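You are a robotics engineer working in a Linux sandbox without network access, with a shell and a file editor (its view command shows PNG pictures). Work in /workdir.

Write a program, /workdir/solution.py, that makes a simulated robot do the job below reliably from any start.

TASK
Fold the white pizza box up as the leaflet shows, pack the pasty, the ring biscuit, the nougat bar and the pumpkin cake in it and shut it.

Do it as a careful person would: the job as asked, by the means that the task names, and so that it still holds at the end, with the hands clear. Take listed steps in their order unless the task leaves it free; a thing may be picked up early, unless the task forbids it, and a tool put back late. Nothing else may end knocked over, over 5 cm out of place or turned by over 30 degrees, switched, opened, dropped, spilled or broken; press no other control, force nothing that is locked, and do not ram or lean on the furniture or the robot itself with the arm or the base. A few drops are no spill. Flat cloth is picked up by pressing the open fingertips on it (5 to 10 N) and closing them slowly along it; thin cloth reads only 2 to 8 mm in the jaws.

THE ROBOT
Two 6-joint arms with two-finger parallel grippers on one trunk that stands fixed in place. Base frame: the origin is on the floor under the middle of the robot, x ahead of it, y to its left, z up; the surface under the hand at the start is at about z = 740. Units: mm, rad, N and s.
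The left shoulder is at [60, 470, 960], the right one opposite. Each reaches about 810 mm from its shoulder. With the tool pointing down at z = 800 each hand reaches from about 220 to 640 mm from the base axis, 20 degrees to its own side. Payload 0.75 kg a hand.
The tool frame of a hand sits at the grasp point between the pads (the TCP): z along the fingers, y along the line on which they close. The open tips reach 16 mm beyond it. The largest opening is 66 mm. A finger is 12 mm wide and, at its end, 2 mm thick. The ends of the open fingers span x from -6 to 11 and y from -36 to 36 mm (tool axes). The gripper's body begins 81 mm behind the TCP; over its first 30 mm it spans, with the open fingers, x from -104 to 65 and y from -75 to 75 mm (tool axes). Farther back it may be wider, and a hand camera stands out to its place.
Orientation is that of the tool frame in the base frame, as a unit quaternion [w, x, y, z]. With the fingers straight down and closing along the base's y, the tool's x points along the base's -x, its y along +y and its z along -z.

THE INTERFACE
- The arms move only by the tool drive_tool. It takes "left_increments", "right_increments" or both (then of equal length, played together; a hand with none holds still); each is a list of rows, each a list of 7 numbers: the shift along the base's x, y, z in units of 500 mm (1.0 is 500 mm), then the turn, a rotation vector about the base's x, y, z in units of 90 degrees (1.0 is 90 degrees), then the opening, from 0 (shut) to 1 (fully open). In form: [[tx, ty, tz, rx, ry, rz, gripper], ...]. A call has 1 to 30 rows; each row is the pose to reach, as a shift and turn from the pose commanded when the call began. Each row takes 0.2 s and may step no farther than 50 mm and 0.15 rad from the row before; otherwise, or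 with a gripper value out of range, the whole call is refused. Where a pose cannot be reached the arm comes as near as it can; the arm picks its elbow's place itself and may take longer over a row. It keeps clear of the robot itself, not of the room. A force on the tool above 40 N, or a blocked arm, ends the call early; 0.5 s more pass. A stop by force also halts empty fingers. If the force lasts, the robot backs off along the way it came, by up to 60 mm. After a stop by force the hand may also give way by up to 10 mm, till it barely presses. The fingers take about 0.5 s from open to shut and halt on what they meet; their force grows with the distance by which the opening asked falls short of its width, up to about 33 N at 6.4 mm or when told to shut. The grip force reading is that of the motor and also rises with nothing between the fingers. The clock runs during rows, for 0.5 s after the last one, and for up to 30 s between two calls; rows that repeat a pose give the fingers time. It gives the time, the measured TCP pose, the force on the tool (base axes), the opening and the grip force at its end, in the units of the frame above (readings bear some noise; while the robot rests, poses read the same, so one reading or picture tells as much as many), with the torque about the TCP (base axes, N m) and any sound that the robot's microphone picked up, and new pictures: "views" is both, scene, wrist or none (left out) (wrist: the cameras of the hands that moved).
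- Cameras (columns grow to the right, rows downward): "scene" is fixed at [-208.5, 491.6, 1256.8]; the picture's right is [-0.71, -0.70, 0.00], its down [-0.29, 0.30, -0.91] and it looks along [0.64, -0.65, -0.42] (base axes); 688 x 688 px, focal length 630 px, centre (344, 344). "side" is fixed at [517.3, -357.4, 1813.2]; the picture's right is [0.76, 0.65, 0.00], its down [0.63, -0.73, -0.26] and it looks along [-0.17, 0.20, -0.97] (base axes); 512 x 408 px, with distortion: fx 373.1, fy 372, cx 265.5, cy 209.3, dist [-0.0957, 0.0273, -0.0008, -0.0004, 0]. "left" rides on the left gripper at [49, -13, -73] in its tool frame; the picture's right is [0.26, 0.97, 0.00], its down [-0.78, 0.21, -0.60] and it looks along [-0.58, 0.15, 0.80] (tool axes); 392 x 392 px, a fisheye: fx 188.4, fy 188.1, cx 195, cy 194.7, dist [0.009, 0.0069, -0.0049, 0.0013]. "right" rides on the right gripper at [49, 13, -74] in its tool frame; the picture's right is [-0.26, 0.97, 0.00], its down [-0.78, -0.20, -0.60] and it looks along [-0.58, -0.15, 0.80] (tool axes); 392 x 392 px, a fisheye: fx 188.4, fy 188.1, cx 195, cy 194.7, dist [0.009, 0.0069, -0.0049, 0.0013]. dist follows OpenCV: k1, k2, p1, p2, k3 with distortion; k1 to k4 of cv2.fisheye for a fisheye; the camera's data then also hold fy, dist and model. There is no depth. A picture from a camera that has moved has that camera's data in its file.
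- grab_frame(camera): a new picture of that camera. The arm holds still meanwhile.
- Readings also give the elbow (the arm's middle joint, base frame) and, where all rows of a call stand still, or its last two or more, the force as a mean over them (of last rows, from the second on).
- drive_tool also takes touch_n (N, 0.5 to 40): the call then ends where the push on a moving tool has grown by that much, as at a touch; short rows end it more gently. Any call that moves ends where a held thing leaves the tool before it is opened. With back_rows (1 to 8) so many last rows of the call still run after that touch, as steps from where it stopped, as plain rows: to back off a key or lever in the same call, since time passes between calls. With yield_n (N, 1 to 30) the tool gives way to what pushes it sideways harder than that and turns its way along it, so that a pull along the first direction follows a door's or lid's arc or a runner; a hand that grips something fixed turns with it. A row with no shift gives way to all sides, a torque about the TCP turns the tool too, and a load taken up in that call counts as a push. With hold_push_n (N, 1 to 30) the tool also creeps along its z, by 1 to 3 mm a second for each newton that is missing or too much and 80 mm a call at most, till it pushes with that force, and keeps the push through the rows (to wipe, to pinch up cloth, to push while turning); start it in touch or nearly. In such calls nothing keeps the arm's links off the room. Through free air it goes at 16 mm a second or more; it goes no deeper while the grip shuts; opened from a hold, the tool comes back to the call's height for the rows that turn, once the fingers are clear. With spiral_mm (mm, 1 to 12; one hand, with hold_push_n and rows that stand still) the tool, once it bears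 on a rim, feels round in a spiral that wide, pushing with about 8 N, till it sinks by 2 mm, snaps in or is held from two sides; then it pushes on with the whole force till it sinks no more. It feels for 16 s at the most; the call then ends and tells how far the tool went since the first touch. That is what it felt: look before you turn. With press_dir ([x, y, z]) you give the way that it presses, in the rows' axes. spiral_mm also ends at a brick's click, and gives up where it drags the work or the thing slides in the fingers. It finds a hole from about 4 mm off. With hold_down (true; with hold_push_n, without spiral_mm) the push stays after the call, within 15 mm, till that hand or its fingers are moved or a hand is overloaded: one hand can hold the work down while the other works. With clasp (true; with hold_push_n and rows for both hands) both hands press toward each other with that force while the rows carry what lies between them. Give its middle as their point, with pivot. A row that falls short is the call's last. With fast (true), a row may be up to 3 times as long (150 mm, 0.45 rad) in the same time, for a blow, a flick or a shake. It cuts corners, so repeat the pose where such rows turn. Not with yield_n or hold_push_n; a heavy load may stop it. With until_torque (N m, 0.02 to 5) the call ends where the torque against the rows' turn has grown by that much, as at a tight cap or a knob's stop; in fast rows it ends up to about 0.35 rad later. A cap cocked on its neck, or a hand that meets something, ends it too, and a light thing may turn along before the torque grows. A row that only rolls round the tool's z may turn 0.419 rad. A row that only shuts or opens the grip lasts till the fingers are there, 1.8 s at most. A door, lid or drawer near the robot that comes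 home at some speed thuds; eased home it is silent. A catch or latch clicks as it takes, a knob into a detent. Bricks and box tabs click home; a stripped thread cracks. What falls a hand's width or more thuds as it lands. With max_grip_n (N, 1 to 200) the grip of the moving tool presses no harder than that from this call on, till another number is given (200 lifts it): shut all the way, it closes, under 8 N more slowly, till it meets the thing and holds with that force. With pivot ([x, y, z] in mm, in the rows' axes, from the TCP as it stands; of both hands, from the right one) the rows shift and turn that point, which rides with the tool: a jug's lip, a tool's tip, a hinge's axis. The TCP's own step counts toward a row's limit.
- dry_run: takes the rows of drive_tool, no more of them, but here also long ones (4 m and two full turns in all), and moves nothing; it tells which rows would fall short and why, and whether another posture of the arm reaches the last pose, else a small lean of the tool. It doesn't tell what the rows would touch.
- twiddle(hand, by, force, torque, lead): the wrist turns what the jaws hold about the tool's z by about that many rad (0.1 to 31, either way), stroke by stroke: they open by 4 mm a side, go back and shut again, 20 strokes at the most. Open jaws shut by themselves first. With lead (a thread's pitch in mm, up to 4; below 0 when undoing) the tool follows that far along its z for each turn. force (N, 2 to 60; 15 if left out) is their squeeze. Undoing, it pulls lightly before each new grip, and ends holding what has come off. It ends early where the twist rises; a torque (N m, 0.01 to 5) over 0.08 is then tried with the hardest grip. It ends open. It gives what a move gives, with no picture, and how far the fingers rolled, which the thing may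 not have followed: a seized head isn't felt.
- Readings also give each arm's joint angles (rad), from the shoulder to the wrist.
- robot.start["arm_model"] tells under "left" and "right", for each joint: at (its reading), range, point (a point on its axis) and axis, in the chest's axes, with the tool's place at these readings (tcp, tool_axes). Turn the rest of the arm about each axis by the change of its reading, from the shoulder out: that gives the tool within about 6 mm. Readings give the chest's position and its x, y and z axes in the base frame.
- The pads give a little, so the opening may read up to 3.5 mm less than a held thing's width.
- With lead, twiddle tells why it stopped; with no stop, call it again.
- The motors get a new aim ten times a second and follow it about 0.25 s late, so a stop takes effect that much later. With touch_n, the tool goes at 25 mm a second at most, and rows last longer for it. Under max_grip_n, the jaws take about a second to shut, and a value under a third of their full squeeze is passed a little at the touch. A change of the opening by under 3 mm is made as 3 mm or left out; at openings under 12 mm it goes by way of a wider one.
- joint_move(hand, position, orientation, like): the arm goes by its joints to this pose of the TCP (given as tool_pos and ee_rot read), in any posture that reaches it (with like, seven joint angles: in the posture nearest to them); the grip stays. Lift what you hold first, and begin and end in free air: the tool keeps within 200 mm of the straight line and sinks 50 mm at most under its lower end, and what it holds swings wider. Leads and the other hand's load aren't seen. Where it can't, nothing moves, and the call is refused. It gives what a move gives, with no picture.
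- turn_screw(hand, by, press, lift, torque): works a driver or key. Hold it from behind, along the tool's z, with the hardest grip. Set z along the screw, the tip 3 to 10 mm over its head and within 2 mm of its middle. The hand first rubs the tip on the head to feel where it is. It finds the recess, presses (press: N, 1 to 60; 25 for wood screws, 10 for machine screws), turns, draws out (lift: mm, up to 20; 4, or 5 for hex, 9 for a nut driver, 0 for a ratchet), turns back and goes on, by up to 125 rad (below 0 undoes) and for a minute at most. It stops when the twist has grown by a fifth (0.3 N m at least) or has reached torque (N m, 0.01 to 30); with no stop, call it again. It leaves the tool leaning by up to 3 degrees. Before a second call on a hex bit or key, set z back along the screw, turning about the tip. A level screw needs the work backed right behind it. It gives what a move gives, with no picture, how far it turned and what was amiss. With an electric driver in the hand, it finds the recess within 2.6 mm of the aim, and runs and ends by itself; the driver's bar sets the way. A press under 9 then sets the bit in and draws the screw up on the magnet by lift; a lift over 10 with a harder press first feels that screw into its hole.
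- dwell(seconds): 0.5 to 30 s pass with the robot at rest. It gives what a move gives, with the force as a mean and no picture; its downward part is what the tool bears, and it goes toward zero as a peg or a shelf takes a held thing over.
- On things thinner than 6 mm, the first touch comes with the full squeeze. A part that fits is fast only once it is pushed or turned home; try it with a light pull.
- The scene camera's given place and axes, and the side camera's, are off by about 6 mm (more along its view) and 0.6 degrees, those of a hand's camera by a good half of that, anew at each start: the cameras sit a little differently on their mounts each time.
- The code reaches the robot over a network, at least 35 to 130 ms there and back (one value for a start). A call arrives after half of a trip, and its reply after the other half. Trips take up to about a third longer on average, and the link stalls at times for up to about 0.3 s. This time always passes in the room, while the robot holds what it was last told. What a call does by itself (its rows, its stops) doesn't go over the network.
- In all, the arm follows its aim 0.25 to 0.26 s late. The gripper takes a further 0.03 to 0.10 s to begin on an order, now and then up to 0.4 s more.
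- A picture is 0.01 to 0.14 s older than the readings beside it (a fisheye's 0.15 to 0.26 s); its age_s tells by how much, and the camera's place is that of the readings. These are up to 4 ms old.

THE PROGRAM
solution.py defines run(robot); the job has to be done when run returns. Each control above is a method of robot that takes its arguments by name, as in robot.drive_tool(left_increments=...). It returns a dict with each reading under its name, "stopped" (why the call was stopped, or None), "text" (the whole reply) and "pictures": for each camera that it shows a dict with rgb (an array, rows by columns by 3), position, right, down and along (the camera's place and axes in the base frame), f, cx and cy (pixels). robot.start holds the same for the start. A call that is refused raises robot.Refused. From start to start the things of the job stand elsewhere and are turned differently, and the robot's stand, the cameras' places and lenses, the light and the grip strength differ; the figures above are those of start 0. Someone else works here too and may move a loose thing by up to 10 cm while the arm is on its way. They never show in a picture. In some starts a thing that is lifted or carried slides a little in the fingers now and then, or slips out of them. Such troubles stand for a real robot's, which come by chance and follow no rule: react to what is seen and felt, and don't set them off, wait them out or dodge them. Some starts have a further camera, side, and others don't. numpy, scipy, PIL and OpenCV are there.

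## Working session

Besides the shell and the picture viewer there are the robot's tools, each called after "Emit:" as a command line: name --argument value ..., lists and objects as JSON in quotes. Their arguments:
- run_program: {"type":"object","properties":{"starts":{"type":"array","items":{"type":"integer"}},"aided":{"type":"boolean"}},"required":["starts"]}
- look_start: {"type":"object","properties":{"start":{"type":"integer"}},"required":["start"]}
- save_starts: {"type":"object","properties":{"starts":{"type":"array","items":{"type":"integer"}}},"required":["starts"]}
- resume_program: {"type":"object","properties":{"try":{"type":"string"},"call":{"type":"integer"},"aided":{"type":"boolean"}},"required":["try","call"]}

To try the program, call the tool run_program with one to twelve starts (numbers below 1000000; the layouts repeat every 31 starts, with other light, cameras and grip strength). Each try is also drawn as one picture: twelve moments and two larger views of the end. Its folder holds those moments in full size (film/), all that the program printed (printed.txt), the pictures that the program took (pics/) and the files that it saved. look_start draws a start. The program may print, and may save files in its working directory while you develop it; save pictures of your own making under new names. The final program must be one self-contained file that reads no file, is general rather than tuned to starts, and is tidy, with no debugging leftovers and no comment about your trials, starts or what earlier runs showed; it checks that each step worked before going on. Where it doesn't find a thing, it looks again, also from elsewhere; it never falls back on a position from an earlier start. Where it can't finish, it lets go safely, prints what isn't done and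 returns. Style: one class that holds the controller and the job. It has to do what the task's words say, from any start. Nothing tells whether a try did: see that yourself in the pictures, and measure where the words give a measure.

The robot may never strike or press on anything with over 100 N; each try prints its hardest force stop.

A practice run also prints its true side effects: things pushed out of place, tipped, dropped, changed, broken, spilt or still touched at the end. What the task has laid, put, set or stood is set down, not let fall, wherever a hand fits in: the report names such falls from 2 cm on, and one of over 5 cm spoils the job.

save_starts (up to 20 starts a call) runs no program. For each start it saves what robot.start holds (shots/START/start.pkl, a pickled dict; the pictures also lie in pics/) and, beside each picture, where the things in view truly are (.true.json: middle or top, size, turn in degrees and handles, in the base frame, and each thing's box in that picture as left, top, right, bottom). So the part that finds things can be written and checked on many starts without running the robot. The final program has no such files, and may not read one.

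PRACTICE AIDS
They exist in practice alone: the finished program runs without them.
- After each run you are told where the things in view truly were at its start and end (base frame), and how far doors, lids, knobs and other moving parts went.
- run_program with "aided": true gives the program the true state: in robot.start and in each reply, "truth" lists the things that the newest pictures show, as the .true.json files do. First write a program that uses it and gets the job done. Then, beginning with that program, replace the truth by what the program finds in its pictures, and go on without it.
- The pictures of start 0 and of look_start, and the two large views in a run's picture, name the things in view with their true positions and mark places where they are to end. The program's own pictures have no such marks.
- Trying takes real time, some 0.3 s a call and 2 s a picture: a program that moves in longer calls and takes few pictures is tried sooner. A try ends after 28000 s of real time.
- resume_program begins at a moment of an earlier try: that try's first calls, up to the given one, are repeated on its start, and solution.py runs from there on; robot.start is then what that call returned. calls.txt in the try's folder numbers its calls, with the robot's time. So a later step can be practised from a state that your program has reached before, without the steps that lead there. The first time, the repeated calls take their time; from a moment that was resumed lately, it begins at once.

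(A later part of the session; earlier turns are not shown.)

```bash
cd /workdir; cat dev/p_geo.py dev/p_ctl.py
```

```text
"""Folds the pizza box, packs the four foods in it and shuts it.

Units are mm, N and s; angles of panels and of the hand's lean are in degrees. Poses are 4 x 4 matrices.
The box frame has its origin under the middle of the base, x toward the left side and y toward the front wall.
"""
import re

import cv2
import numpy as np
from scipy.ndimage import map_coordinates
from scipy.optimize import least_squares
from scipy.spatial.transform import Rotation

rad, deg, norm = np.radians, np.degrees, np.linalg.norm
TABLE = 740.0
DOWN = np.diag([-1.0, 1.0, -1.0])


# ---------------------------------------------------------------- geometry

def rx(a):
    return np.array([[1, 0, 0], [0, np.cos(a), -np.sin(a)], [0, np.sin(a), np.cos(a)]])


def ry(a):
    return np.array([[np.cos(a), 0, np.sin(a)], [0, 1, 0], [-np.sin(a), 0, np.cos(a)]])


def rz(a):
    return np.array([[np.cos(a), -np.sin(a), 0], [np.sin(a), np.cos(a), 0], [0, 0, 1]])


def rexp(vector):
    return cv2.Rodrigues(np.array(vector, float))[0]


def rlog(R):
    return Rotation.from_matrix(R).as_rotvec()


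def pose(R=np.eye(3), p=(0, 0, 0)):
    T = np.eye(4)
    T[:3, :3], T[:3, 3] = R, p
    return T


def planar(x, y, angle, z=0.0):
    return pose(rz(rad(angle)), [x, y, z])


def heading(T):
    return deg(np.arctan2(T[1, 0], T[0, 0]))


def twist(x):
    """The pose of a shift x[:3] and a turn x[3:6]."""
    return pose(rexp(x[3:6]), x[:3])


def untwist(T):
    return np.r_[T[:3, 3], rlog(T[:3, :3])]


def inv(T):
    return pose(T[:3, :3].T, -T[:3, :3].T @ T[:3, 3])


def apply(T, points):
    return np.asarray(points, float) @ T[:3, :3].T + T[:3, 3]


def unit(v):
    return np.asarray(v, float) / (norm(v, axis=-1, keepdims=True) + 1e-12)


def lifted(points, z):
    points = np.asarray(points, float)
    return np.concatenate([points, np.full(points.shape[:-1] + (1,), z)], -1)


def apart(A, B):
    """Distance and angle (rad) between two poses."""
    return norm(A[:3, 3] - B[:3, 3]), norm(rlog(B[:3, :3] @ A[:3, :3].T))


def blend(A, B, s):
    return pose(rexp(rlog(B[:3, :3] @ A[:3, :3].T) * s) @ A[:3, :3], A[:3, 3] + (B[:3, 3] - A[:3, 3]) * s)


def between(A, B, step, turn):
    """Poses from A (left out) to B in steps no longer than step and turn (rad)."""
    d, a = apart(A, B)
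    n = int(max(d / step, a / turn)) + 1
    return [blend(A, B, i / n) for i in range(1, n + 1)]


# ---------------------------------------------------------------- arms

SIGN = {'left': -1, 'right': 1}
SHOULDER = {'left': np.array([60, 470, 960.0]), 'right': np.array([60, -470, 960.0])}
UPPER_ARM, FOREARM, HAND = np.array([59.55, 0, 300]), 300.0, 199.7
LIMITS = np.array([[-3.054, 3.054], [-1.815, 1.2217], [0.035, 3.106], [-3.054, 3.054], [-1.832, 2.199],
                   [-3.054, 3.054]])
BAND = np.array([3.5, 9.5, 9, 4, 5.5, 3]) * 1e-3      # rad by which friction makes each joint trail
SAG = np.array([0, 55, 23, 80, 85, 0]) * 1e-3         # rad of sag for each metre of the hand's lever
STIFFNESS = np.array([150, 210, 210, 100, 150, 100.0])  # N m / rad
# Spread of an arm's unknown errors: joint zeros, place of its base, place of its camera.
ARM_SPREAD = np.r_[[0.04] * 6, [3.0] * 3, [0.006] * 3, [3.5] * 3, [0.007] * 3]
TIP = np.array([2.5, 0, 16])                          # between the fingertips, in the tool frame
OPEN = 66.0
# Corners of a finger in the tool frame, y counted outward from its pad's end.
FINGER = np.array([[x, y, z] for xs, ys, z in (((-2, 7), (0, 2), 16), ((-27, 27), (5, 24), -41),
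                                               ((-27, 27), (5, 40), -70)) for x in xs for y in ys], float)


def chain(hand, q):
    """Tool pose, and a point on and the direction of each joint's axis."""
    s = SIGN[hand]
    R1 = rz(s * q[0])
    R2 = R1 @ ry(q[1])
    R3 = R2 @ ry(q[2])
    R4 = R3 @ rz(s * q[3])
    R5 = R4 @ ry(q[4])
    elbow = SHOULDER[hand] + R2 @ UPPER_ARM
    wrist = elbow + R3[:, 2] * FOREARM
    points = np.array([SHOULDER[hand], SHOULDER[hand], elbow, wrist, wrist, wrist])
    axes = np.array([s * R1[:, 2], R1[:, 1], R1[:, 1], s * R3[:, 2], R4[:, 1], s * R5[:, 2]])
    return pose(R5 @ rz(s * q[5]), wrist + R5[:, 2] * HAND), points, axes


def forward(hand, q):
    return chain(hand, q)[0]


def jacobian(hand, q):
    T, points, axes = chain(hand, q)
    return np.cross(axes, T[:3, 3] - points).T


def inverse(hand, T):
    """Joint angles with the elbow up, or None where the pose is too far."""
    s = SIGN[hand]
    w = T[:3, 3] - T[:3, 2] * HAND - SHOULDER[hand]
    d, upper, bend = norm(w), norm(UPPER_ARM), np.arctan2(UPPER_ARM[0], UPPER_ARM[2])
    if not 150 < d < upper + FOREARM:
        return None
    azimuth = np.arctan2(w[1], w[0])
    q1 = np.arctan2(np.hypot(w[0], w[1]), w[2]) - np.arccos((upper**2 + d**2 - FOREARM**2) / (2 * upper * d)) - bend
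    q2 = np.pi - np.arccos((upper**2 + FOREARM**2 - d**2) / (2 * FOREARM * upper)) + bend
    M = (rz(azimuth) @ ry(q1 + q2)).T @ T[:3, :3]
    return np.array([s * azimuth, q1, q2, s * np.arctan2(M[1, 2], M[0, 2]), np.arccos(np.clip(M[2, 2], -1, 1)),
                     s * np.arctan2(M[2, 1], -M[2, 0])])


def true_tool(hand, q, errors):
    return pose(rexp(errors[9:12]), errors[6:9]) @ forward(hand, q + errors[:6])


# ---------------------------------------------------------------- the blank

def mirrored(outline):
    return [(-u, v) for u, v in outline][::-1]


HALF_WIDTH, HALF_LENGTH, WALL, CARD = 91.3, 95.6, 50.8, 2.0
SIDE = [(HALF_WIDTH, -92.8), (142.1, -92.8), (142.1, 92.8), (HALF_WIDTH, 92.8)]
FRONT_EAR = [(94, 92.8), (140.6, 92.8), (140.6, 132.5), (129.5, 153.2), (94, 153.2)]
BACK_EAR = [(94, -92.8), (94, -149.2), (129.5, -149.2), (140.6, -128.5), (140.6, -92.8)]
TABBED_EDGE = [(85.8, 201.4), (69, 201.4), (67, 203.7), (34, 203.7), (32, 201.4)]
WING = [(87.1, -151), (87.1, -322.5), (131, -305), (131, -197.4), (124.5, -183.5), (115, -169.5), (103, -157.5)]
# Each panel of the flat blank: parent, a point on its crease, the crease's direction, outline (anticlockwise).
PANELS = {
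    'base': (None, (0, 0), (1, 0), [(-HALF_WIDTH, -HALF_LENGTH), (HALF_WIDTH, -HALF_LENGTH),
                                    (HALF_WIDTH, HALF_LENGTH), (-HALF_WIDTH, HALF_LENGTH)]),
    'left side': ('base', (HALF_WIDTH, 0), (0, -1), SIDE),
    'right side': ('base', (-HALF_WIDTH, 0), (0, 1), mirrored(SIDE)),
    'left front ear': ('left side', (117, 92.8), (1, 0), FRONT_EAR),
    'right front ear': ('right side', (-117, 92.8), (1, 0), mirrored(FRONT_EAR)),
    'left back ear': ('left side', (117, -92.8), (-1, 0), BACK_EAR),
    'right back ear': ('right side', (-117, -92.8), (-1, 0), mirrored(BACK_EAR)),
    'front wall': ('base', (0, HALF_LENGTH), (1, 0),
                   [(-92.3, HALF_LENGTH), (92.3, HALF_LENGTH), (92.3, 146.3), (-92.3, 146.3)]),
    'wall top': ('front wall', (0, 146.3), (1, 0), [(-89.4, 146.3), (89.4, 146.3), (89.4, 152), (-89.4, 152)]),
    'inner wall': ('wall top', (0, 152), (1, 0), [(-89.4, 152), (89.4, 152)] + TABBED_EDGE + mirrored(TABBED_EDGE)),
    'back wall': ('base', (0, -HALF_LENGTH), (-1, 0),
                  [(-92.3, -146.3), (92.3, -146.3), (92.3, -HALF_LENGTH), (-92.3, -HALF_LENGTH)]),
    'lid': ('back wall', (0, -146.3), (-1, 0), [(-87.1, -329), (87.1, -329), (87.1, -146.3), (-87.1, -146.3)]),
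    'left lid wing': ('lid', (87.1, -237), (0, -1), WING),
    'right lid wing': ('lid', (-87.1, -237), (0, 1), mirrored(WING)),
    'lid flap': ('lid', (0, -329), (-1, 0), [(-71.6, -371), (71.6, -371), (83, -329), (-83, -329)]),
}


def panel_poses(angles):
    """Where each panel goes from its place in the flat blank, for these angles of the creases."""
    poses = {'base': np.eye(4)}
    for name, (parent, point, axis, _) in PANELS.items():
        if parent:
            R, p = rexp(lifted(axis, 0) * rad(angles.get(name, 0.0))), lifted(point, CARD / 2)
            poses[name] = poses[parent] @ pose(R, p - R @ p)
    return poses


def crease(name):
    """The frame of a panel's crease in the flat blank: x runs out along the panel, z up."""
    _, point, axis, _ = PANELS[name]
    return planar(*point, deg(np.arctan2(axis[0], -axis[1])))


def astride(x, y, z, lean, opening, turn, tilt=0.0):
    """Tool pose in a crease's frame with the inner fingertip at x, y, z and the other one outward of it.

    lean tips the hand inward, tilt along the crease; turn (1 or -1) picks the way round.
    """
    R = rx(-rad(tilt)) @ ry(-rad(lean)) @ rz(rad(90 * turn)) @ DOWN
    return pose(R, np.array([x, y, z]) - R @ (TIP + [0, turn * opening / 2, 0]))


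def along_outline(outline, step):
    """Points along a polygon, with its direction at each."""
    corners = np.array(outline, float)
    points, directions = [], []
    for a, b in zip(corners, np.roll(corners, -1, 0)):
        n = max(int(norm(b - a) / step), 1)
        points += [a + (b - a) * (i + 0.5) / n for i in range(n)]
        directions += [unit(b - a)] * n
    return np.array(points), np.array(directions)


def dense(outline):
    corners = np.array(outline, float)
    return np.vstack([np.linspace(a, b, 8, endpoint=False) for a, b in zip(corners, np.roll(corners, -1, 0))])


RIMS = [along_outline(panel[3], 5.0) for panel in PANELS.values()]
RIM_PANEL = np.concatenate([[i] * len(points) for i, (points, _) in enumerate(RIMS)])
RIM_POINT, RIM_DIRECTION = (np.vstack(part) for part in zip(*RIMS))
FACES = {name: lifted(dense(panel[3]), CARD / 2) for name, panel in PANELS.items()}


# ---------------------------------------------------------------- pictures

def camera_pose(picture):
    u, _, v = np.linalg.svd(np.array([picture['right'], picture['down'], picture['along']], float).T)
    return pose(u @ v, picture['position'])


def project(picture, X):
    """Pixels of points given in the camera's frame."""
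    if picture.get('model') == 'fisheye':
        k = picture['dist']
        r = np.hypot(X[..., 0], X[..., 1]) + 1e-9
        t = np.minimum(np.arctan2(r, X[..., 2]), 1.5)
        scale = t * np.polyval([k[3], k[2], k[1], k[0], 1], t * t) / r
        x, y = X[..., 0] * scale, X[..., 1] * scale
    else:
        z = np.maximum(X[..., 2], 1.0)
        x, y = X[..., 0] / z, X[..., 1] / z
        if picture.get('model'):
            k1, k2, p1, p2, k3 = picture['dist']
            r2 = np.minimum(x * x + y * y, 1.5)
            scale = np.polyval([k3, k2, k1, 1], r2)
            x, y = (x * scale + 2 * p1 * x * y + p2 * (r2 + 2 * x * x),
                    y * scale + p1 * (r2 + 2 * y * y) + 2 * p2 * x * y)
    return np.stack([picture['f'] * x + picture['cx'], picture.get('fy', picture['f']) * y + picture['cy']], -1)


def in_view(picture, px, margin=6):
    rows, columns = picture['rgb'].shape[:2]
    ok = (px > margin).all(-1) & (px[..., 0] < columns - 1 - margin) & (px[..., 1] < rows - 1 - margin)
    if 'clear' in picture:
        ok &= map_coordinates(picture['clear'], [px[..., 1], px[..., 0]], order=0) > 0
    return ok


def clear_part(picture, tool, gap):
    """The part of a hand camera's picture that its own gripper doesn't hide; tool is in the camera's frame."""
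    clear = np.zeros(picture['rgb'].shape[:2], np.uint8)
    cv2.circle(clear, (int(picture['cx']), int(picture['cy'])), 203, 1, -1)
    for side in (1, -1):
        corners = FINGER * [1, side, 1] + [0, side * gap / 2, 0]
        edges = np.linspace(corners[:-4], corners[4:], 5).reshape(-1, 3)
        cv2.fillConvexPoly(clear, cv2.convexHull(np.int32(project(picture, apply(tool, edges)))), 0)
    rail = project(picture, apply(tool, [[0, y, -66] for y in np.linspace(-110, 110, 23)]))
    cv2.fillPoly(clear, [np.int32(np.vstack([rail, [[rail[-1, 0], 999], [rail[0, 0], 999]]]))], 0)
    return cv2.erode(clear, np.ones((7, 7), np.uint8))


def sample(image, px):
    return map_coordinates(image, [px[..., 1], px[..., 0]], order=1, mode='nearest')


def channels(picture):
    """Red, green and blue, lightly smoothed."""
    return np.moveaxis(cv2.GaussianBlur(picture['rgb'].astype(np.float32), (0, 0), 0.7), 2, 0)


def top_view(picture, camera, frame, xs, ys):
    """The picture laid on the x-y plane of a frame (rows follow ys), and where it shows that plane."""
    px = project(picture, apply(inv(camera) @ frame, lifted(np.dstack(np.meshgrid(xs, ys)), 0))).astype(np.float32)
    image = cv2.remap(picture['rgb'].astype(np.float32), px[..., 0], px[..., 1], cv2.INTER_LINEAR)
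    return image, in_view(picture, px)


def box_mask(picture, T, angles, zoom=2):
    """The box's silhouette, T being its pose in the camera's frame."""
    mask = np.zeros(np.array(picture['rgb'].shape[:2]) * zoom, np.uint8)
    for name, P in panel_poses(angles).items():
        px = (project(picture, apply(T @ P, FACES[name])) + 0.5) * zoom - 0.5
        cv2.fillPoly(mask, [np.int32(np.clip(px, -9000, 9000) * 8)], 1, shift=3)
    return mask


def rim_points(T, angles, panel, points):
    P = T @ np.array(list(panel_poses(angles).values()))
    return np.einsum('nij,nj->ni', P[panel, :3, :3], points) + P[panel, :3, 3]


def silhouette(picture, T, angles):
    """Points of the panels' rims that lie on the silhouette: panel, place in the blank, pixel, outward normal."""
    eyes = np.array([inv(T @ P)[2, 3] for P in panel_poses(angles).values()])
    points = np.c_[RIM_POINT, np.where(eyes[RIM_PANEL] > 1, CARD - 0.3, 0.3)]
    seen = rim_points(T, angles, RIM_PANEL, points)
    px = project(picture, seen)
    ahead = project(picture, rim_points(T, angles, RIM_PANEL, points + lifted(RIM_DIRECTION, 0))) - px
    normal = unit(np.c_[ahead[:, 1], -ahead[:, 0]])
    mask = box_mask(picture, T, angles).astype(np.float32)
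    cover = sample(mask, (px[:, None] + normal[:, None] * np.array([-6, -4, -2, 2, 4, 6])[:, None] + 0.25) * 2)
    before, behind = cover[:, :3].mean(1), cover[:, 3:].mean(1)
    normal *= np.sign(before - behind)[:, None]
    spaced = np.diff(np.floor(np.cumsum(norm(ahead, axis=1)) * 2), prepend=-1) > 0
    steep = unit(seen) @ T[:3, 2] < -0.36
    ok = (np.abs(before - behind) > 0.9) & in_view(picture, px) & spaced & steep
    return RIM_PANEL[ok], points[ok], px[ok], normal[ok]


def card_edges(red, blue, px, normal, reach):
    """Along each normal, the offset of the clearest step from white card to table, and whether there is one."""
    s = np.arange(-reach - 4, reach + 4.01, 0.5)
    line = px[:, None] + normal[:, None] * s[None, :, None]
    r, b = sample(red, line), sample(blue, line)
    whiteness = b / (r + 8)
    fall = b[:, 2:-6] - b[:, 6:-2]
    likely = (r[:, 8:] > 0.4 * r[:, :-8]) & (r[:, 8:] > 50) & (whiteness[:, :-8] > whiteness[:, 8:] + 0.06)
    score = fall * likely * (1 - 0.3 * np.abs(s[4:-4]) / reach)
    rows, best = np.arange(len(px))[:, None], 4 + np.argmax(score[:, 4:-4], 1)[:, None]
    near = np.arange(-3, 4)
    weight = np.maximum(fall[rows, best + near] - 0.4 * fall[rows, best], 0)
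    offset = s[best[:, 0] + 4] + (weight * near * 0.5).sum(1) / (weight.sum(1) + 1e-6)
    return offset, score[rows, best][:, 0] > 14


def fit_outline(picture, place, spread, reaches):
    """Fits the box's silhouette to a picture.

    place(x) gives the box's pose in the camera's frame and its angles; x starts at zero, with this spread.
    Returns x, its information matrix, the number of points that lie on an edge, and their share of all.
    """
    red, _, blue = channels(picture)
    spread = np.r_[spread, 0.4]                       # the last one: pixels by which glare widens the card
    x, information, hits, share = np.zeros(len(spread)), np.eye(len(spread)), 0, 0.0
    for reach in reaches:
        panel, points, px, normal = silhouette(picture, *place(x[:-1] * spread[:-1]))
        if len(px) < 20:
            break
        offset, found = card_edges(red, blue, px, normal, reach)
        target, tried = px + normal * offset[:, None], len(px)
        found &= in_view(picture, target)
        panel, points, target, normal = panel[found], points[found], target[found], normal[found]

        def misses(y):
            at = project(picture, rim_points(*place(y[:-1] * spread[:-1]), panel, points))
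            return ((at - target) * normal).sum(1) + y[-1] * spread[-1]

        miss = misses(x)
        J = np.array([misses(x + 0.02 * e) - miss for e in np.eye(len(x))]).T / 0.02
        step = np.zeros(len(x))
        for scale in np.maximum(reach * np.array([0.6, 0.4, 0.25, 0.17, 0.17, 0.17]), 0.5):
            weight = 1 / (1 + ((miss + J @ step) / scale) ** 2) / (0.6 + scale) ** 2
            information = J.T @ (J * weight[:, None])
            step = np.linalg.solve(information + np.eye(len(x)), -J.T @ (miss * weight) - x)
        x = x + step
        hits = int((np.abs(miss + J @ step) < 1).sum())
        share = hits / tried
    covariance = np.linalg.inv(information + np.diag([1e-6] * (len(x) - 1) + [1])) * np.outer(spread, spread)
    return x[:-1] * spread[:-1], covariance[:-1, :-1], hits, share


def box_candidates(picture, camera, angles, count=4):
    """Places on the table where the picture looks most like the box, best first."""
    cell = 8.0
    xs, ys = np.arange(-150, 1150, cell), np.arange(-1000, 600, cell)
    image, seen = top_view(picture, camera, planar(0, 0, 0, TABLE), xs, ys)
    seen &= image[..., 0] > 70
    if seen.sum() < 500:
        return []
    whiteness = image[..., 2] / (image[..., 0] + 8)
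    low, high = np.percentile(whiteness[seen], [25, 95])
    card = (np.clip(3 * (2 * whiteness - low - high) / (high - low + 0.05), -1, 1) * seen).astype(np.float32)
    shapes = [apply(P, FACES[name])[:, :2] for name, P in panel_poses(angles).items()]
    size, found = 53, []
    for angle in range(-60, 61, 4):
        inside = np.zeros((2 * size + 1,) * 2, np.uint8)
        for shape in shapes:
            cv2.fillPoly(inside, [np.int32((shape @ rz(rad(angle))[:2, :2].T / cell + size) * 8)], 1, shift=3)
        around = cv2.dilate(inside, np.ones((9, 9), np.uint8)) - inside
        score = cv2.filter2D(card, -1, np.float32(inside / inside.sum() - around / around.sum()),
                             borderType=cv2.BORDER_CONSTANT)
        row, column = np.unravel_index(np.argmax(score), score.shape)
        found.append((score[row, column], planar(xs[column], ys[row], angle, TABLE)))
    best = []
    for _, B in sorted(found, key=lambda item: -item[0]):
        if all(apart(B, other)[0] > 40 or apart(B, other)[1] > 0.12 for other in best):
            best.append(B)
    return best[:count]


class Trouble(Exception):
    """A step can't be done or didn't work."""


class Packer:
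    """Controls both arms and does the job."""

    def __init__(self, robot):
        self.robot = robot
        self.now = {}                                     # the latest readings
        self.note(robot.start)
        self.errors = {hand: np.zeros(18) for hand in SIGN}
        self.mount = {hand: inv(self.read(hand)) @ camera_pose(robot.start['pictures'][hand]) for hand in SIGN}
        self.command = {hand: self.read(hand) for hand in SIGN}
        self.aim = {hand: self.read(hand) for hand in SIGN}
        self.opening = {hand: OPEN for hand in SIGN}
        self.drift = {hand: np.zeros(6) for hand in SIGN}  # which way each joint went last, -1 to 1
        self.bias = {hand: np.zeros(6) for hand in SIGN}
        self.box = None
        self.angles = {}

    # ------------------------------------------------------------ moving the arms

    def note(self, reply):
        self.now.update({key: value for key, value in reply.items() if key != 'pictures'})

    def call(self, control, **arguments):
        reply = getattr(self.robot, control)(**arguments)
        self.note(reply)
        return reply

    def read(self, hand):
        w, x, y, z = self.now[hand + '_ee_rot']
        return pose(Rotation.from_quat([x, y, z, w]).as_matrix(), self.now[hand + '_tool_pos'])

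    def gap(self, hand):
        return self.now[hand + '_finger_gap']

    def joints(self, hand):
        """The joint readings, refined by the finer reading of the tool's position."""
        q = np.delete(self.now[hand + '_joint angles'], 2)
        J, miss = jacobian(hand, q), self.now[hand + '_tool_pos'] - forward(hand, q)[:3, 3]
        return q + J.T @ np.linalg.solve(J @ J.T + 400 * np.eye(3), miss)

    def tool(self, hand):
        return true_tool(hand, self.joints(hand), self.errors[hand])

    def camera(self, hand):
        return self.tool(hand) @ self.mount[hand] @ twist(self.errors[hand][12:])

    def reach(self, hand, T):
        """Joint readings at which the tool truly is at T, or None."""
        errors = self.errors[hand]
        q = inverse(hand, inv(twist(errors[6:12])) @ T)
        if q is None:
            return None
        q -= errors[:6]
        return q if ((q > LIMITS[:, 0] + 0.05) & (q < LIMITS[:, 1] - 0.05)).all() and q[2] > 0.35 else None

    def solve(self, hand, T):
        q = self.reach(hand, T)
        if q is None:
            raise Trouble(f'the {hand} hand can not reach {T[:3, 3].round()}')
        return q

    def strain(self, hand, path):
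        """How far the wrist has to roll for a path; infinite where the arm can't follow it."""
        qs = [self.reach(hand, T) for T in path]
        if any(q is None for q in qs) or np.ptp([q[5] for q in qs]) > 3.3:
            return np.inf
        return max(abs(q[5]) for q in qs)

    def synchronise(self, hand):
        """Rises a little by a joint move, after which the commanded pose is known exactly."""
        T = planar(0, 0, 0, 10) @ self.read(hand)
        x, y, z, w = Rotation.from_matrix(T[:3, :3]).as_quat()
        self.call('joint_move', hand=hand, position=T[:3, 3].tolist(), orientation=[w, x, y, z],
                  like=list(self.now[hand + '_joint angles']))
        self.command[hand] = T
        self.aim[hand] = self.tool(hand)

    def drive(self, hand, commands, openings, **options):
        """Sends commanded poses as rows. Returns why it was stopped, or None.

        Card sliding out of the fingers stops a call too, but is no reason to give up the move.
        """
        rows, last = [], self.command[hand]
        for T, opening in zip(commands, openings):
            rows += [(step, opening) for step in between(last, T, 45, 0.14)]
            last = T
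        while rows:
            start, part = self.command[hand], rows[:30]
            increments = [[*((T[:3, 3] - start[:3, 3]) / 500), *(rlog(T[:3, :3] @ start[:3, :3].T) / (np.pi / 2)),
                           float(np.clip(opening / OPEN, 0, 1))] for T, opening in part]
            stopped = self.call('drive_tool', **{hand + '_increments': increments}, **options)['stopped']
            self.command[hand], self.opening[hand] = part[-1]
            if stopped:
                self.command[hand] = self.read(hand)
                row = re.search(r'row (\d+)', stopped)
                if not (row and 'left the tool' in stopped):
                    return stopped
                done = max(int(row[1]) - 2, 1)
                last = rows[done:][:1] or rows[-1:]
                rows = [(T, last[0][1]) for T in between(self.command[hand], last[0][0], 45, 0.14)] + rows[done + 1:]
            else:
                rows = rows[30:]
        return None

    def follow(self, hand, path, openings=None, press=None, onward=False, learn=False, **options):
        """Takes the tool along true poses, making up for the joints' sag and friction.

        press is the downward force for each pose (or one for all); onward starts from the last aim instead of
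        from where the tool is; learn corrects later moves by how this one ended.
        """
        openings = [self.opening[hand]] * len(path) if openings is None else list(openings)
        previous = self.solve(hand, self.aim[hand]) if onward else self.joints(hand)
        commands, run = [], np.zeros(6)
        for T, force in zip(path, np.broadcast_to(0 if press is None else press, len(path))):
            q = self.solve(hand, T)
            step, previous = q - previous, q
            self.drift[hand] = np.clip(self.drift[hand] + step / 0.0012, -1, 1)
            run = np.where(run * step < 0, 0, run) + step
            F, points, axes = chain(hand, q)
            lever = (np.cross((F[:3, 3] + points[3]) / 2 - points, [0, 0, -1]) * axes).sum(1) / 1000
            band = (BAND + [0, 0.023 * lever[1], 0, 0, 0, 0]) * (1 if press is None else 0.7)
            aim = q - SAG * lever + self.bias[hand] - jacobian(hand, q)[2] * force / 1000 / STIFFNESS
            commands.append(forward(hand, aim + band * self.drift[hand]))
        self.aim[hand] = path[-1]
        if press is None:
            self.drift[hand] *= 0.3
            commands += [commands[-1], forward(hand, aim + band * self.drift[hand])]
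            openings += openings[-1:] * 2
        stopped = self.drive(hand, commands, openings, **options)
        if learn and not stopped:
            self.bias[hand] += np.clip(q - self.joints(hand), -0.01, 0.01) * 0.6 * (np.abs(run) > 0.002)
        return stopped

    def line(self, hand, T, opening=None, step=25, hold=0, **options):
        start = self.aim[hand] if options.get('onward') else self.tool(hand)
        path = between(start, T, step, 0.09) + [T] * hold
        return self.follow(hand, path, None if opening is None else [opening] * len(path), **options)

    def settle(self, hand, T, tolerance=1.0):
        for _ in range(3):
            if norm((self.tool(hand) - T)[:2, 3]) > tolerance:
                self.follow(hand, [T], learn=True)

    def travel(self, hand, T, opening=None, over=100):
        """Goes to T, crossing at least so high above the table."""
        here = self.tool(hand)
        opening = self.opening[hand] if opening is None else opening
        if norm((T - here)[:2, 3]) < 60 and apart(here, T)[1] < 0.6:
            stopped = self.line(hand, T, opening)
        else:
            first, last = here.copy(), T.copy()
            first[2, 3], last[2, 3] = max(here[2, 3], TABLE + over), max(T[2, 3], TABLE + over)
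            q0 = self.reach(hand, first)
            q0, q1 = self.joints(hand) if q0 is None else q0, self.solve(hand, last)
            n = int(max(apart(first, last)[0] / 35, np.abs(q1 - q0).max() / 0.12)) + 1
            path = []
            for s in np.linspace(0, 1, n + 1):
                F = true_tool(hand, q0 + (q1 - q0) * s, self.errors[hand])
                level = planar(0, 0, 0, first[2, 3] + (last - first)[2, 3] * s - F[2, 3]) @ F
                path.append(F if self.reach(hand, level) is None else level)
            path = [blend(here, path[0], 0.5)] + path + [blend(last, T, 0.5), T]
            stopped = self.follow(hand, path, [self.opening[hand]] * 2 + [opening] * (len(path) - 2))
        if stopped or apart(self.tool(hand), T)[0] > 15:
            self.synchronise(hand)
            raise Trouble(f'the {hand} hand was held up on its way')

    def park(self, hand):
        self.travel(hand, pose(DOWN, [330, -350 * SIGN[hand], TABLE + 230]), over=160)
```

```bash
cd /workdir; cat dev/p_see.py dev/p_job.py dev/har.py dev/build.sh dev/o.sh; cat dev/ops.py
```

```text
    # ------------------------------------------------------------ calibrating

    def picture(self, name):
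        """A new picture of a camera, and where that camera is."""
        return self.view(name, self.call('grab_frame', camera=name)['pictures'][name])

    def view(self, name, picture):
        if name not in SIGN:
            return picture, camera_pose(picture)
        return dict(picture, clear=clear_part(picture, inv(self.mount[name]), self.gap(name))), self.camera(name)

    def fit_freely(self, picture, camera, box):
        """The box's pose in the camera's frame, trusting neither: pose, covariance, hits, share."""
        start = inv(camera) @ box
        x, _, _, _ = fit_outline(picture, lambda x: (twist(x[:6]) @ start @ planar(*x[6:]), self.angles),
                                 [8] * 3 + [0.04] * 3 + [20, 20, 4], (22, 15, 10, 6))
        start = twist(x[:6]) @ start @ planar(*x[6:])
        x, covariance, hits, share = fit_outline(picture, lambda x: (twist(x) @ start, self.angles),
                                                 [10] * 3 + [0.04] * 3, (4, 3, 3))
        return twist(x) @ start, covariance, hits, share

    def search_box(self, views):
        """Finds the box anywhere on the table, roughly. Returns whether it did."""
        best = (0, None)
        for picture, camera in views:
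            for box in box_candidates(picture, camera, self.angles, 3):
                T, _, hits, share = self.fit_freely(picture, camera, box)
                found = camera @ T
                if share > 0.45 and hits > best[0] and found[2, 2] > 0.98 and abs(found[2, 3] - TABLE) < 45:
                    best = (hits, planar(*found[:2, 3], heading(found), TABLE))
        if best[0] > 80:
            self.box = best[1]
        return best[0] > 80

    def adjust(self, sights):
        """Fits the arms' errors and the box's place to sights of the box. Returns each sight's misfit."""
        hands = sorted({sight[0] for sight in sights})
        whiten = [np.linalg.inv(np.linalg.cholesky(covariance + np.diag([0.4] * 3 + [0.0015] * 3) ** 2))
                  for _, _, _, covariance in sights]

        def residuals(x):
            box = planar(*x[:3], TABLE)
            errors = dict(zip(hands, x[3:].reshape(-1, 18) * ARM_SPREAD))
            parts = []
            for (hand, q, T, _), W in zip(sights, whiten):
                camera = true_tool(hand, q, errors[hand]) @ self.mount[hand] @ twist(errors[hand][12:])
                parts.append(W @ untwist(T @ inv(box) @ camera))
            return np.concatenate(parts + [x[3:]])

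        x = np.concatenate([self.box[:2, 3], [heading(self.box)]] + [self.errors[hand] / ARM_SPREAD for hand in hands])
        fit = least_squares(residuals, x, loss='soft_l1', f_scale=2.0, max_nfev=30)
        self.box = planar(*fit.x[:3], TABLE)
        self.errors.update(zip(hands, fit.x[3:].reshape(-1, 18) * ARM_SPREAD))
        return norm(fit.fun[:6 * len(sights)].reshape(-1, 6), axis=1)

    def viewpoints(self, hand):
        """Varied tool poses from which a hand's camera sees the blank."""
        if hand == 'right':
            anchor = self.box
            plan = [(0, -60, 210, 0, 0, 0), (0, 40, 150, -45, 0, 25), (-20, 60, 170, -90, -25, 0),
                    (0, -40, 130, -90, 28, 0), (0, -150, 150, -110, 0, -20), (-40, -260, 140, 20, 0, 0),
                    (0, -250, 150, 90, -15, -20), (-20, -120, 130, 90, 28, 0), (0, -30, 140, 100, -28, 0),
                    (0, 20, 140, 140, 0, -25), (-30, -80, 130, 170, 0, 0), (-60, -30, 130, 0, -10, -30)]
        else:
            front = apply(self.box, [0, 120, 0])
            anchor = planar(np.clip(front[0] - 40, 300, 420), max(front[1] + 40, 20), 0, TABLE)
            plan = [(0, 80, 230, -90, 0, 0), (-40, 0, 150, -60, 0, 10), (0, -60, 130, -20, -10, 25),
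                    (40, -70, 150, -130, -25, 25), (0, -40, 130, -90, 10, 30), (100, 60, 190, -110, -20, 10),
                    (-40, 120, 180, -75, 10, -10), (-20, -80, 140, -160, -10, 30)]
        for x, y, height, turn, lean_x, lean_y in plan:
            R = rexp(rad([-lean_y, lean_x, 0])) @ rz(rad(turn)) @ DOWN
            p = apply(anchor, [x, y, height])
            p[0] = max(p[0], 290 - min(lean_x, 0) * 1.5)
            for _ in range(8):
                if self.reach(hand, pose(R, p)) is not None:
                    yield pose(R, p)
                    break
                p[:2] += 15 * unit((SHOULDER[hand] - p)[:2])

    def calibrate(self):
        """Learns from pictures of the flat blank how the hands truly stand against their readings."""
        views = [self.view(name, picture) for name, picture in self.robot.start['pictures'].items()]
        for hand in SIGN:
            self.synchronise(hand)
        self.park('left')
        if not self.search_box(views):
            self.find_box()
        for _ in range(3):
            sights = []
            for hand in ('right', 'left'):
                for T in list(self.viewpoints(hand)):
                    self.travel(hand, T)
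                    picture, camera = self.picture(hand)
                    seen, covariance, hits, share = self.fit_freely(picture, camera, self.box)
                    if hits > 50 and share > 0.5:
                        sights.append((hand, self.joints(hand), seen, covariance))
                        misfit = self.adjust(sights)
                self.park(hand)
            good = [sight[0] for sight, miss in zip(sights, misfit) if miss < 6] if sights else []
            if good.count('right') >= 9 and good.count('left') >= 5:
                self.adjust([sight for sight, miss in zip(sights, misfit) if miss < 6])
                return
            self.errors = {hand: np.zeros(18) for hand in SIGN}
            self.find_box()
        raise Trouble('the pictures of the blank do not agree')

    def find_box(self):
        """Looks for the box all over the table, from several places."""
        for y in (-300, -120, -450):
            self.travel('right', pose(DOWN, [340, y, TABLE + 260]), over=160)
            if self.search_box([self.picture(name) for name in self.robot.start['pictures'] if name != 'left']):
                return
        raise Trouble('the box is not to be seen')

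    # ------------------------------------------------------------ working at a crease

    def best_turn(self, hand, paths):
        """Which of two ways round (1 or -1) suits the wrist for paths(turn)."""
        strain, turn = min((self.strain(hand, paths(turn)), turn) for turn in (1, -1))
        if not np.isfinite(strain):
            raise Trouble(f'the {hand} hand can not reach its work')
        return turn

    def land(self, hand, at, opening, force, high=75):
        """Sets a fingertip down and presses it on; at(height) gives the poses."""
        self.travel(hand, at(high), opening)
        self.line(hand, at(7), opening, step=18, learn=True)
        self.settle(hand, at(6))
        self.follow(hand, [at(z) for z in (3, 0, -1.5, -1.5, 0, 0)], press=np.array([0, 0, 0, 0, 0.6, 1]) * force)

    def leave(self, hand, at, high=75):
        self.follow(hand, [at(2), at(4), at(6)] + between(at(6), at(high), 25, 0.1))

    def work(self, hand, at, way, force, grip=15):
        """Goes through (lean, opening) pairs with one fingertip pressed on; at(lean, opening) gives the poses."""
        steps = [way[0]]
        for a, b in zip(way, way[1:]):
            n = int(max(abs(a[0] - b[0]) / 5, abs(a[1] - b[1]) / 4 - 0.3)) + 1
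            steps += list(np.linspace(a, b, n + 1)[1:])
        path = [at(*step) for step in steps[1:] + steps[-1:]]
        self.follow(hand, path, [step[1] for step in steps], press=force, max_grip_n=grip)

    def insist(self, hand, path, openings, force):
        """Follows a path against a resistance, aiming beyond it by what the soft joints give."""
        beyond = np.zeros(3)
        for T, opening in zip(path, openings):
            self.line(hand, pose(p=beyond) @ T, opening, step=5, hold=1, press=force, onward=True)
            beyond = np.clip(beyond + 0.8 * (T - self.tool(hand))[:3, 3], -22, 22)
"""dev harness round packer.Packer"""
from packer import *
import packer,pickle,time,traceback,base
np.set_printoptions(precision=1,suppress=True,linewidth=200)
OUTF=None
def say(*a):
    global OUTF
    if OUTF is None: OUTF=open('out.txt','w')
    print(*a,file=OUTF,flush=True)
SHORT={'left side':'Ls','right side':'Rs','left front ear':'Lf','right front ear':'Rf','left back ear':'Lb','right back ear':'Rb','front wall':'F','wall top':'A','inner wall':'B','back wall':'K','lid':'L','left lid wing':'Lw','right lid wing':'Rw','lid flap':'P'}
class Dev(Packer):
    show=()
    def __init__(s,robot,state=None):
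        Dev.last=s;s.truth={};s.n=0;s.log=[];s.states={}
        if state:
            s.robot=robot;s.now={};s.__dict__.update(pickle.load(open(f'/workdir/runs/{state[0]}/states.pkl','rb'))[state[1]]);s.note(robot.start)
        else: super().__init__(robot)
    def note(s,r):
        super().note(r)
        for t in r.get('truth',[]): s.truth[t['name']]=t
    def call(s,control,**k):
        r=super().call(control,**k);s.n+=1
        if r.get('stopped'): say('STOP',s.n,r['stopped'][:200])
        for l in r.get('text','').split('\n'):
            if 'short' in l or 'reach' in l or 'sound' in l or 'hear' in l or 'microphone' in l: say('TEXT',s.n,l[:200])
        return r
    def picture(s,name):
        p,c=super().picture(name)
        s.log.append(dict(name=name,p=p,cam=c,n=s.n,q={h:s.joints(h) for h in SIGN},tool={h:s.tool(h) for h in SIGN},gap={h:s.gap(h) for h in SIGN},truth=dict(s.truth),box=s.box,angles=dict(s.angles)));return p,c
    def mark(s,tag):
        s.states[s.n]=pickle.loads(pickle.dumps({k:v for k,v in s.__dict__.items() if k not in('robot','log','states','show')}));say('MARK',tag,s.n,'t',s.now['t'])
    def tangles(s): return {n[16:]:t['now'] for n,t in s.truth.items() if 'now' in t}
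    def tbox(s): return base.true_box(s.truth)
    def st(s,tag,hand='right',K=np.eye(4),flip=None):
        if 'white pizza box' not in s.truth: return say(tag,s.gap(hand),s.now[hand+'_force'])
        b=s.tbox();A=s.tangles();T=inv(b@K)@s.tool(hand);g=s.gap(hand);a,c=sorted([apply(T,TIP+[0,k*g/2,0]) for k in(1,-1)],key=lambda p:p[0])
        say(tag,a,c,'g',g,s.now[hand+'_grip_force'],'F',np.round(s.now[hand+'_force']),' '.join(f'{v}{A.get(k,0):.0f}' for k,v in SHORT.items() if v in s.show),'box',b[:2,3],round(heading(b)))
    def save(s): pickle.dump(s.log,open('log.pkl','wb'));pickle.dump(s.states,open('states.pkl','wb'))
def main(f):
    def run(robot):
        try: f(robot)
        except Exception: say(traceback.format_exc()[-600:])
        finally: Dev.last.save()
    return run
def adopt(robot,state):
    """a Dev from a state of the old framework (start 1, true gauge)"""
    import ctl
    c=Dev(robot,('036_start1',48));G=c.tbox0=base.true_box(pickle.load(open('/workdir/runs/036_start1/states.pkl','rb'))[48]['truth'])@inv(c.box)
    d=pickle.load(open(f'/workdir/runs/{state[0]}/states.pkl','rb'))[state[1]]
    c.truth=d['truth'];c.now.update(d['r']);c.note(robot.start);c.n=d['n']
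    for h in SIGN: c.errors[h][6:12]=untwist(G@twist(c.errors[h][6:12]))
    c.command['right']=d['cmd']['right'];c.opening['right']=d['g']['right'];c.aim['right']=c.tool('right');c.bias['right']=d['bias']['right']
    c.synchronise('left');c.box=c.tbox();return c
#!/bin/bash
cd /workdir/dev; cat p_geo.py p_ctl.py p_see.py p_job.py > packer.py; python3 -c "import packer"
#!/bin/bash
# o.sh [n]: out.txt of the last n runs
for d in $(ls -d /workdir/runs/* | tail -${1:-1}); do basename $d; cat $d/out.txt | sed 's/  */ /g; s/\[ /[/g; s/\.0\b//g; s/\. / /g; s/\.\]/]/g; s/, / /g' | cut -c1-220; done
from exp import *
def two(P,Q,flip=1):
    """hand with the pressed tip at P and the other tip at Q, as upright as that allows"""
    y=-flip*unit(Q-P);z=unit(np.array([0,0,-1.])+y*y[2]);R=np.c_[np.cross(y,z),y,z]
    return pose(R,(P+Q)/2-R@[2.5,0,16])
KA=K(0,149,90)
def rest(peak,n=1): return max(0,.595*(peak-14.5*n))
class Y(X):
    extra=[]
    def gap(s): return s.r[s.h+'_finger_gap']
    def at(s,Kf,flip,names,y=0):
        s.Kf,s.Kw,s.names,s.y=Kf,s.box()@Kf,names,y
        def cost(f):
            try: q=np.array([s.solve(s.h,hand(s.Kw,-20,2,90+r,40,y,f,'in')) for r in(-2,25,52)]);return np.abs(q[:,5]).max()+9*(np.ptp(q[:,5])>3)
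            except RuntimeError: return 99
        s.flip=flip or min((1,-1),key=cost)
    def say(s,t):
        h=s.h;g=s.gap();T=inv(s.box()@s.Kf)@s.tcp(h);A=s.angles();b=s.box()
        say(t,'in',app(T,[2.5,s.flip*g/2,16]).round(1),'out',app(T,[2.5,-s.flip*g/2,16]).round(1),'gap',g,s.r[h+'_grip_force'],'F',s.r[h+'_force'],[A.get(n) for n in s.names+s.extra],'box',b[:2,3],round(deg(np.arctan2(b[1,0],b[0,0])),1))
    def P(s,r,g,z=2): return hand(s.Kw,-s.a,z,90+r,g,s.y,s.flip,'in')
    def down(s,a,r,g=66,N=20,high=75):
        s.a=a;s.N=N;s.rg=(r,g)
        s.travel(s.P(r,g,high),g);s.line(s.h,s.P(r,g,9),g,learn=True);s.settle(s.h,s.P(r,g,8))
        s.play(s.h,[s.P(r,g,z) for z in(5,2,.5,.5,2,2)],push=np.outer([0,0,0,0,.6,1],[0,0,-N]))
    def up(s,high=75):
        r,g=s.rg;s.line(s.h,s.P(r,g,8),g,step=3,rest=False);s.line(s.h,s.P(r,g,high),g)
    def go(s,seq,F=14,N=None,dr=5,dg=4):
        lr,lg=s.rg;Ts=[];G=[]
        for r,g in seq:
            n=max(int(np.ceil(abs(lg-g)/dg-.3)),int(np.ceil(abs(r-lr)/dr)),1)
            for r_,g_ in zip(np.linspace(lr,r,n+1)[1:],np.linspace(lg,g,n+1)[1:]): Ts.append(s.P(r_,g_));G.append(g_)
            lr,lg=r,g
        G=[s.rg[1]]+G;Ts.append(Ts[-1]);s.rg=(lr,lg)
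        s.goon=True;r=s.play(s.h,Ts,G,fresh=False,push=[0,0,-(N or s.N)],max_grip_n=F);s.goon=False;return r
    def raise_(s,L,n=1,r0=-1.9,clear=3.5,goal=30,tops=(20,32,35,35,35,35,35,35),N=20):
        h=s.h;F=[0,0,-N];th=0;k=0;fails=0;a=None
        while s.restang()<goal:
            top=tops[k]
            if a is None:
                s.Kw=s.box()@s.Kf;th=s.restang() if k else 0
                s.down(65.3-L*np.cos(rad(th))-clear-(0 if k==0 else 1),r0,N=N,high=75 if not fails else 25);s.say('down');a=s.a;fresh=True
            ge=a+L*np.cos(rad(th))+L*np.sin(rad(th))*np.tan(rad(r0-6))
            s.play(h,[s.P(r0,ge)]*6,[ge-(7 if k==0 else 12)]*6,fresh=False,push=F,max_grip_n=10);s.say(f'close e{ge:.1f}')
            g0=s.gap()
            if k==0: a=g0+.7-L
            al=np.arctan2(L*np.sin(rad(th)),a+L*np.cos(rad(th)))-rad(r0 if th else 0)
            D=lambda r:a*np.cos(al+rad(r))+np.sqrt(L**2-(a*np.sin(al+rad(r)))**2)
            G=lambda r:g0+(D(r)-D(r0))*np.cos(al)
            if k==0: parts=[(list(r0+np.cumsum([.4,.4,.5,.5,.7,.9,1.1,1.3]))+list(np.linspace(r0+5.8,20,10)[1:]),10)]+([(np.linspace(20,top,8)[1:],7)] if top>20 else [])
            else: parts=[(np.linspace(r0,15,6)[1:],10),(np.linspace(15,top,8)[1:],7)]
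            ok=True
            for rs,sq in parts:
                r=s.play(h,[s.P(r,G(r)) for r in rs],[G(rs[-1])-(6 if k==0 else 10)]*len(rs),fresh=False,push=F,max_grip_n=sq);s.rg=(rs[-1],s.gap())
                if r['stopped'] or s.r[h+'_grip_force']<2.5: ok=False;break
            s.say(f'roll{rs[-1]} G{G(rs[-1]):.1f}')
            s.go([(max(rs[-1]-12,0),min(66,s.gap()+9)),(-1,66)],F=15)
            if not ok:
                fails+=1;say('SLIP');s.up(25);a=None
                if fails>4: raise RuntimeError('slip')
                continue
            psi=al+rad(top);peak=deg(psi+np.arcsin(a/L*np.sin(psi)));th=max(th,rest(peak,n));k+=1;r0=-1;s.say(f'back pk{peak:.0f} th{th:.0f}')
    def restang(s): A=s.angles();return sum(A[n] for n in s.names)
    def fold(s,seq=((-1,40),(5,26),(25,15),(48,9))):
        s.go(seq,dg=3.2);s.say('over');s.go([(20,35),(0,62)]);s.say('rel');s.up();s.say('left')
    def flatten(s,L,seq=((35,55),(47,45),(50,35),(52,25),(52,18),(50,12)),N=22,hold=0):
        s.Kw=s.box()@s.Kf;s.down(66-L*np.cos(rad(s.restang()))-3,2,N=N);s.say(f'landed {s.a:.1f}')
        for p in seq: s.go([p],F=25);s.say(f'flat{p}')
        if hold: s.pic('scene');s.call('dwell',seconds=hold);s.say('held')
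        s.go([(45,45),(2,64)]);s.say('rel');s.up();s.say('left')
    def ear(s,su,sv,way=((-5,66),(-20,48),(-12,24),(30,14),(70,22),(74,45),(72,64)),P=(40,54),N=16,r=3.5,hold=5,talk=True):
        """su: +1 left side; sv: +1 front"""
        h=s.h;B=s.box();side='left' if su>0 else 'right';s.names=[side+(' front ear' if sv>0 else ' back ear'),side+' side'];s.Kf=np.eye(4)
        p=np.array([su*(SU-P[1]),sv*(92.8+P[0]),2.])
        def T(y,g,dz=0,slant=0):
            y=rad(y);o=[su*slant*max(dz-6,0),0,dz];return B@two(p+o,p+o+g*np.array([su*np.cos(y)*np.cos(rad(r)),-sv*np.sin(y)*np.cos(rad(r)),np.sin(rad(r))]),s.flip)
        best=None
        for s.flip in(1,-1):
            try: q=np.array([s.solve(h,T(*w)) for w in way]);c=np.abs(q[:,5]).max()+(np.ptp(q[:,5])>3)*9
            except RuntimeError: continue
            if best is None or c<best[0]: best=(c,s.flip)
        s.flip=best[1];w=way[0]
        s.travel(T(*w,62,.25),66);s.line(h,T(*w,7,.25),learn=True,step=15);s.settle(h,T(*w,6))
        s.play(h,[T(*w,z) for z in(3,0,-1.5,-1.5,0,0)],push=np.outer([0,0,0,0,.6,1],[0,0,-N]));s.say('ear down')
        s.goon=True
        for a,b in zip(way,way[1:]):
            n=int(max(abs(a[0]-b[0])/6,abs(a[1]-b[1])/4))+1;W=np.linspace(a,b,n+1)
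            s.play(h,[T(*w) for w in W[1:]]+[T(*b)],list(W[:,1]),fresh=False,push=[0,0,-N],max_grip_n=20)
            if talk: s.say(f'ear{b}')
        for _ in range(hold): s.call('dwell',seconds=1);talk and s.say('hold')
        y,g=way[-1];W=np.linspace((y,g),(y-12,12),12)
        if talk:
            for i in range(1,12,2): s.play(h,[T(*w) for w in W[i:i+2]],list(W[i:i+2,1]),fresh=False,push=[0,0,-N]);s.say('back')
            W=W[-2:]
        s.play(h,[T(*w) for w in W[1:]]+[T(*W[-1])],list(W[:,1]),fresh=False,push=[0,0,-N]);s.goon=False;s.say('ear rel')
        s.line(h,T(*W[-1],6),step=3,rest=False);s.line(h,T(*W[-1],75));s.say('ear left')
    def side(s,Kf,flip,name):
        s.at(Kf,flip,[name]);s.raise_(50.8);s.fold()
        s.Kw=s.box()@Kf;s.down(43,2,N=20);s.go([(35,55),(47,45),(50,28)],F=25);s.call('dwell',seconds=8);s.say('peak');s.go([(45,45),(2,64)]);s.up();s.say('side')
    def travel(s,T,g,h=None,over=835):
        h=h or s.h;C=s.tcp(h)
        if np.linalg.norm((T-C)[:2,3])<60 and np.linalg.norm(rlog(T[:3,:3]@C[:3,:3].T))<.6: return s.line(h,T,g)
        A,Z=C.copy(),T.copy();A[2,3]=max(A[2,3],over);Z[2,3]=max(Z[2,3],over)
        q0,q1=s.solve(h,A),s.solve(h,Z);n=int(max(np.linalg.norm((A-Z)[:3,3])/35,np.abs(q1-q0).max()/.12))+1;Ts=[blend(C,A,.5),A]
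        for t in np.linspace(0,1,n+1)[1:]:
            F=s.cal[h]['base']@fk(h,q0+(q1-q0)*t+s.cal[h]['off']);F[2,3]=A[2,3]+(Z-A)[2,3]*t;Ts.append(F)
        Ts+=[blend(Z,T,.5),T];s.play(h,Ts,[s.g[h]]*2+[g]*(len(Ts)-2))
```

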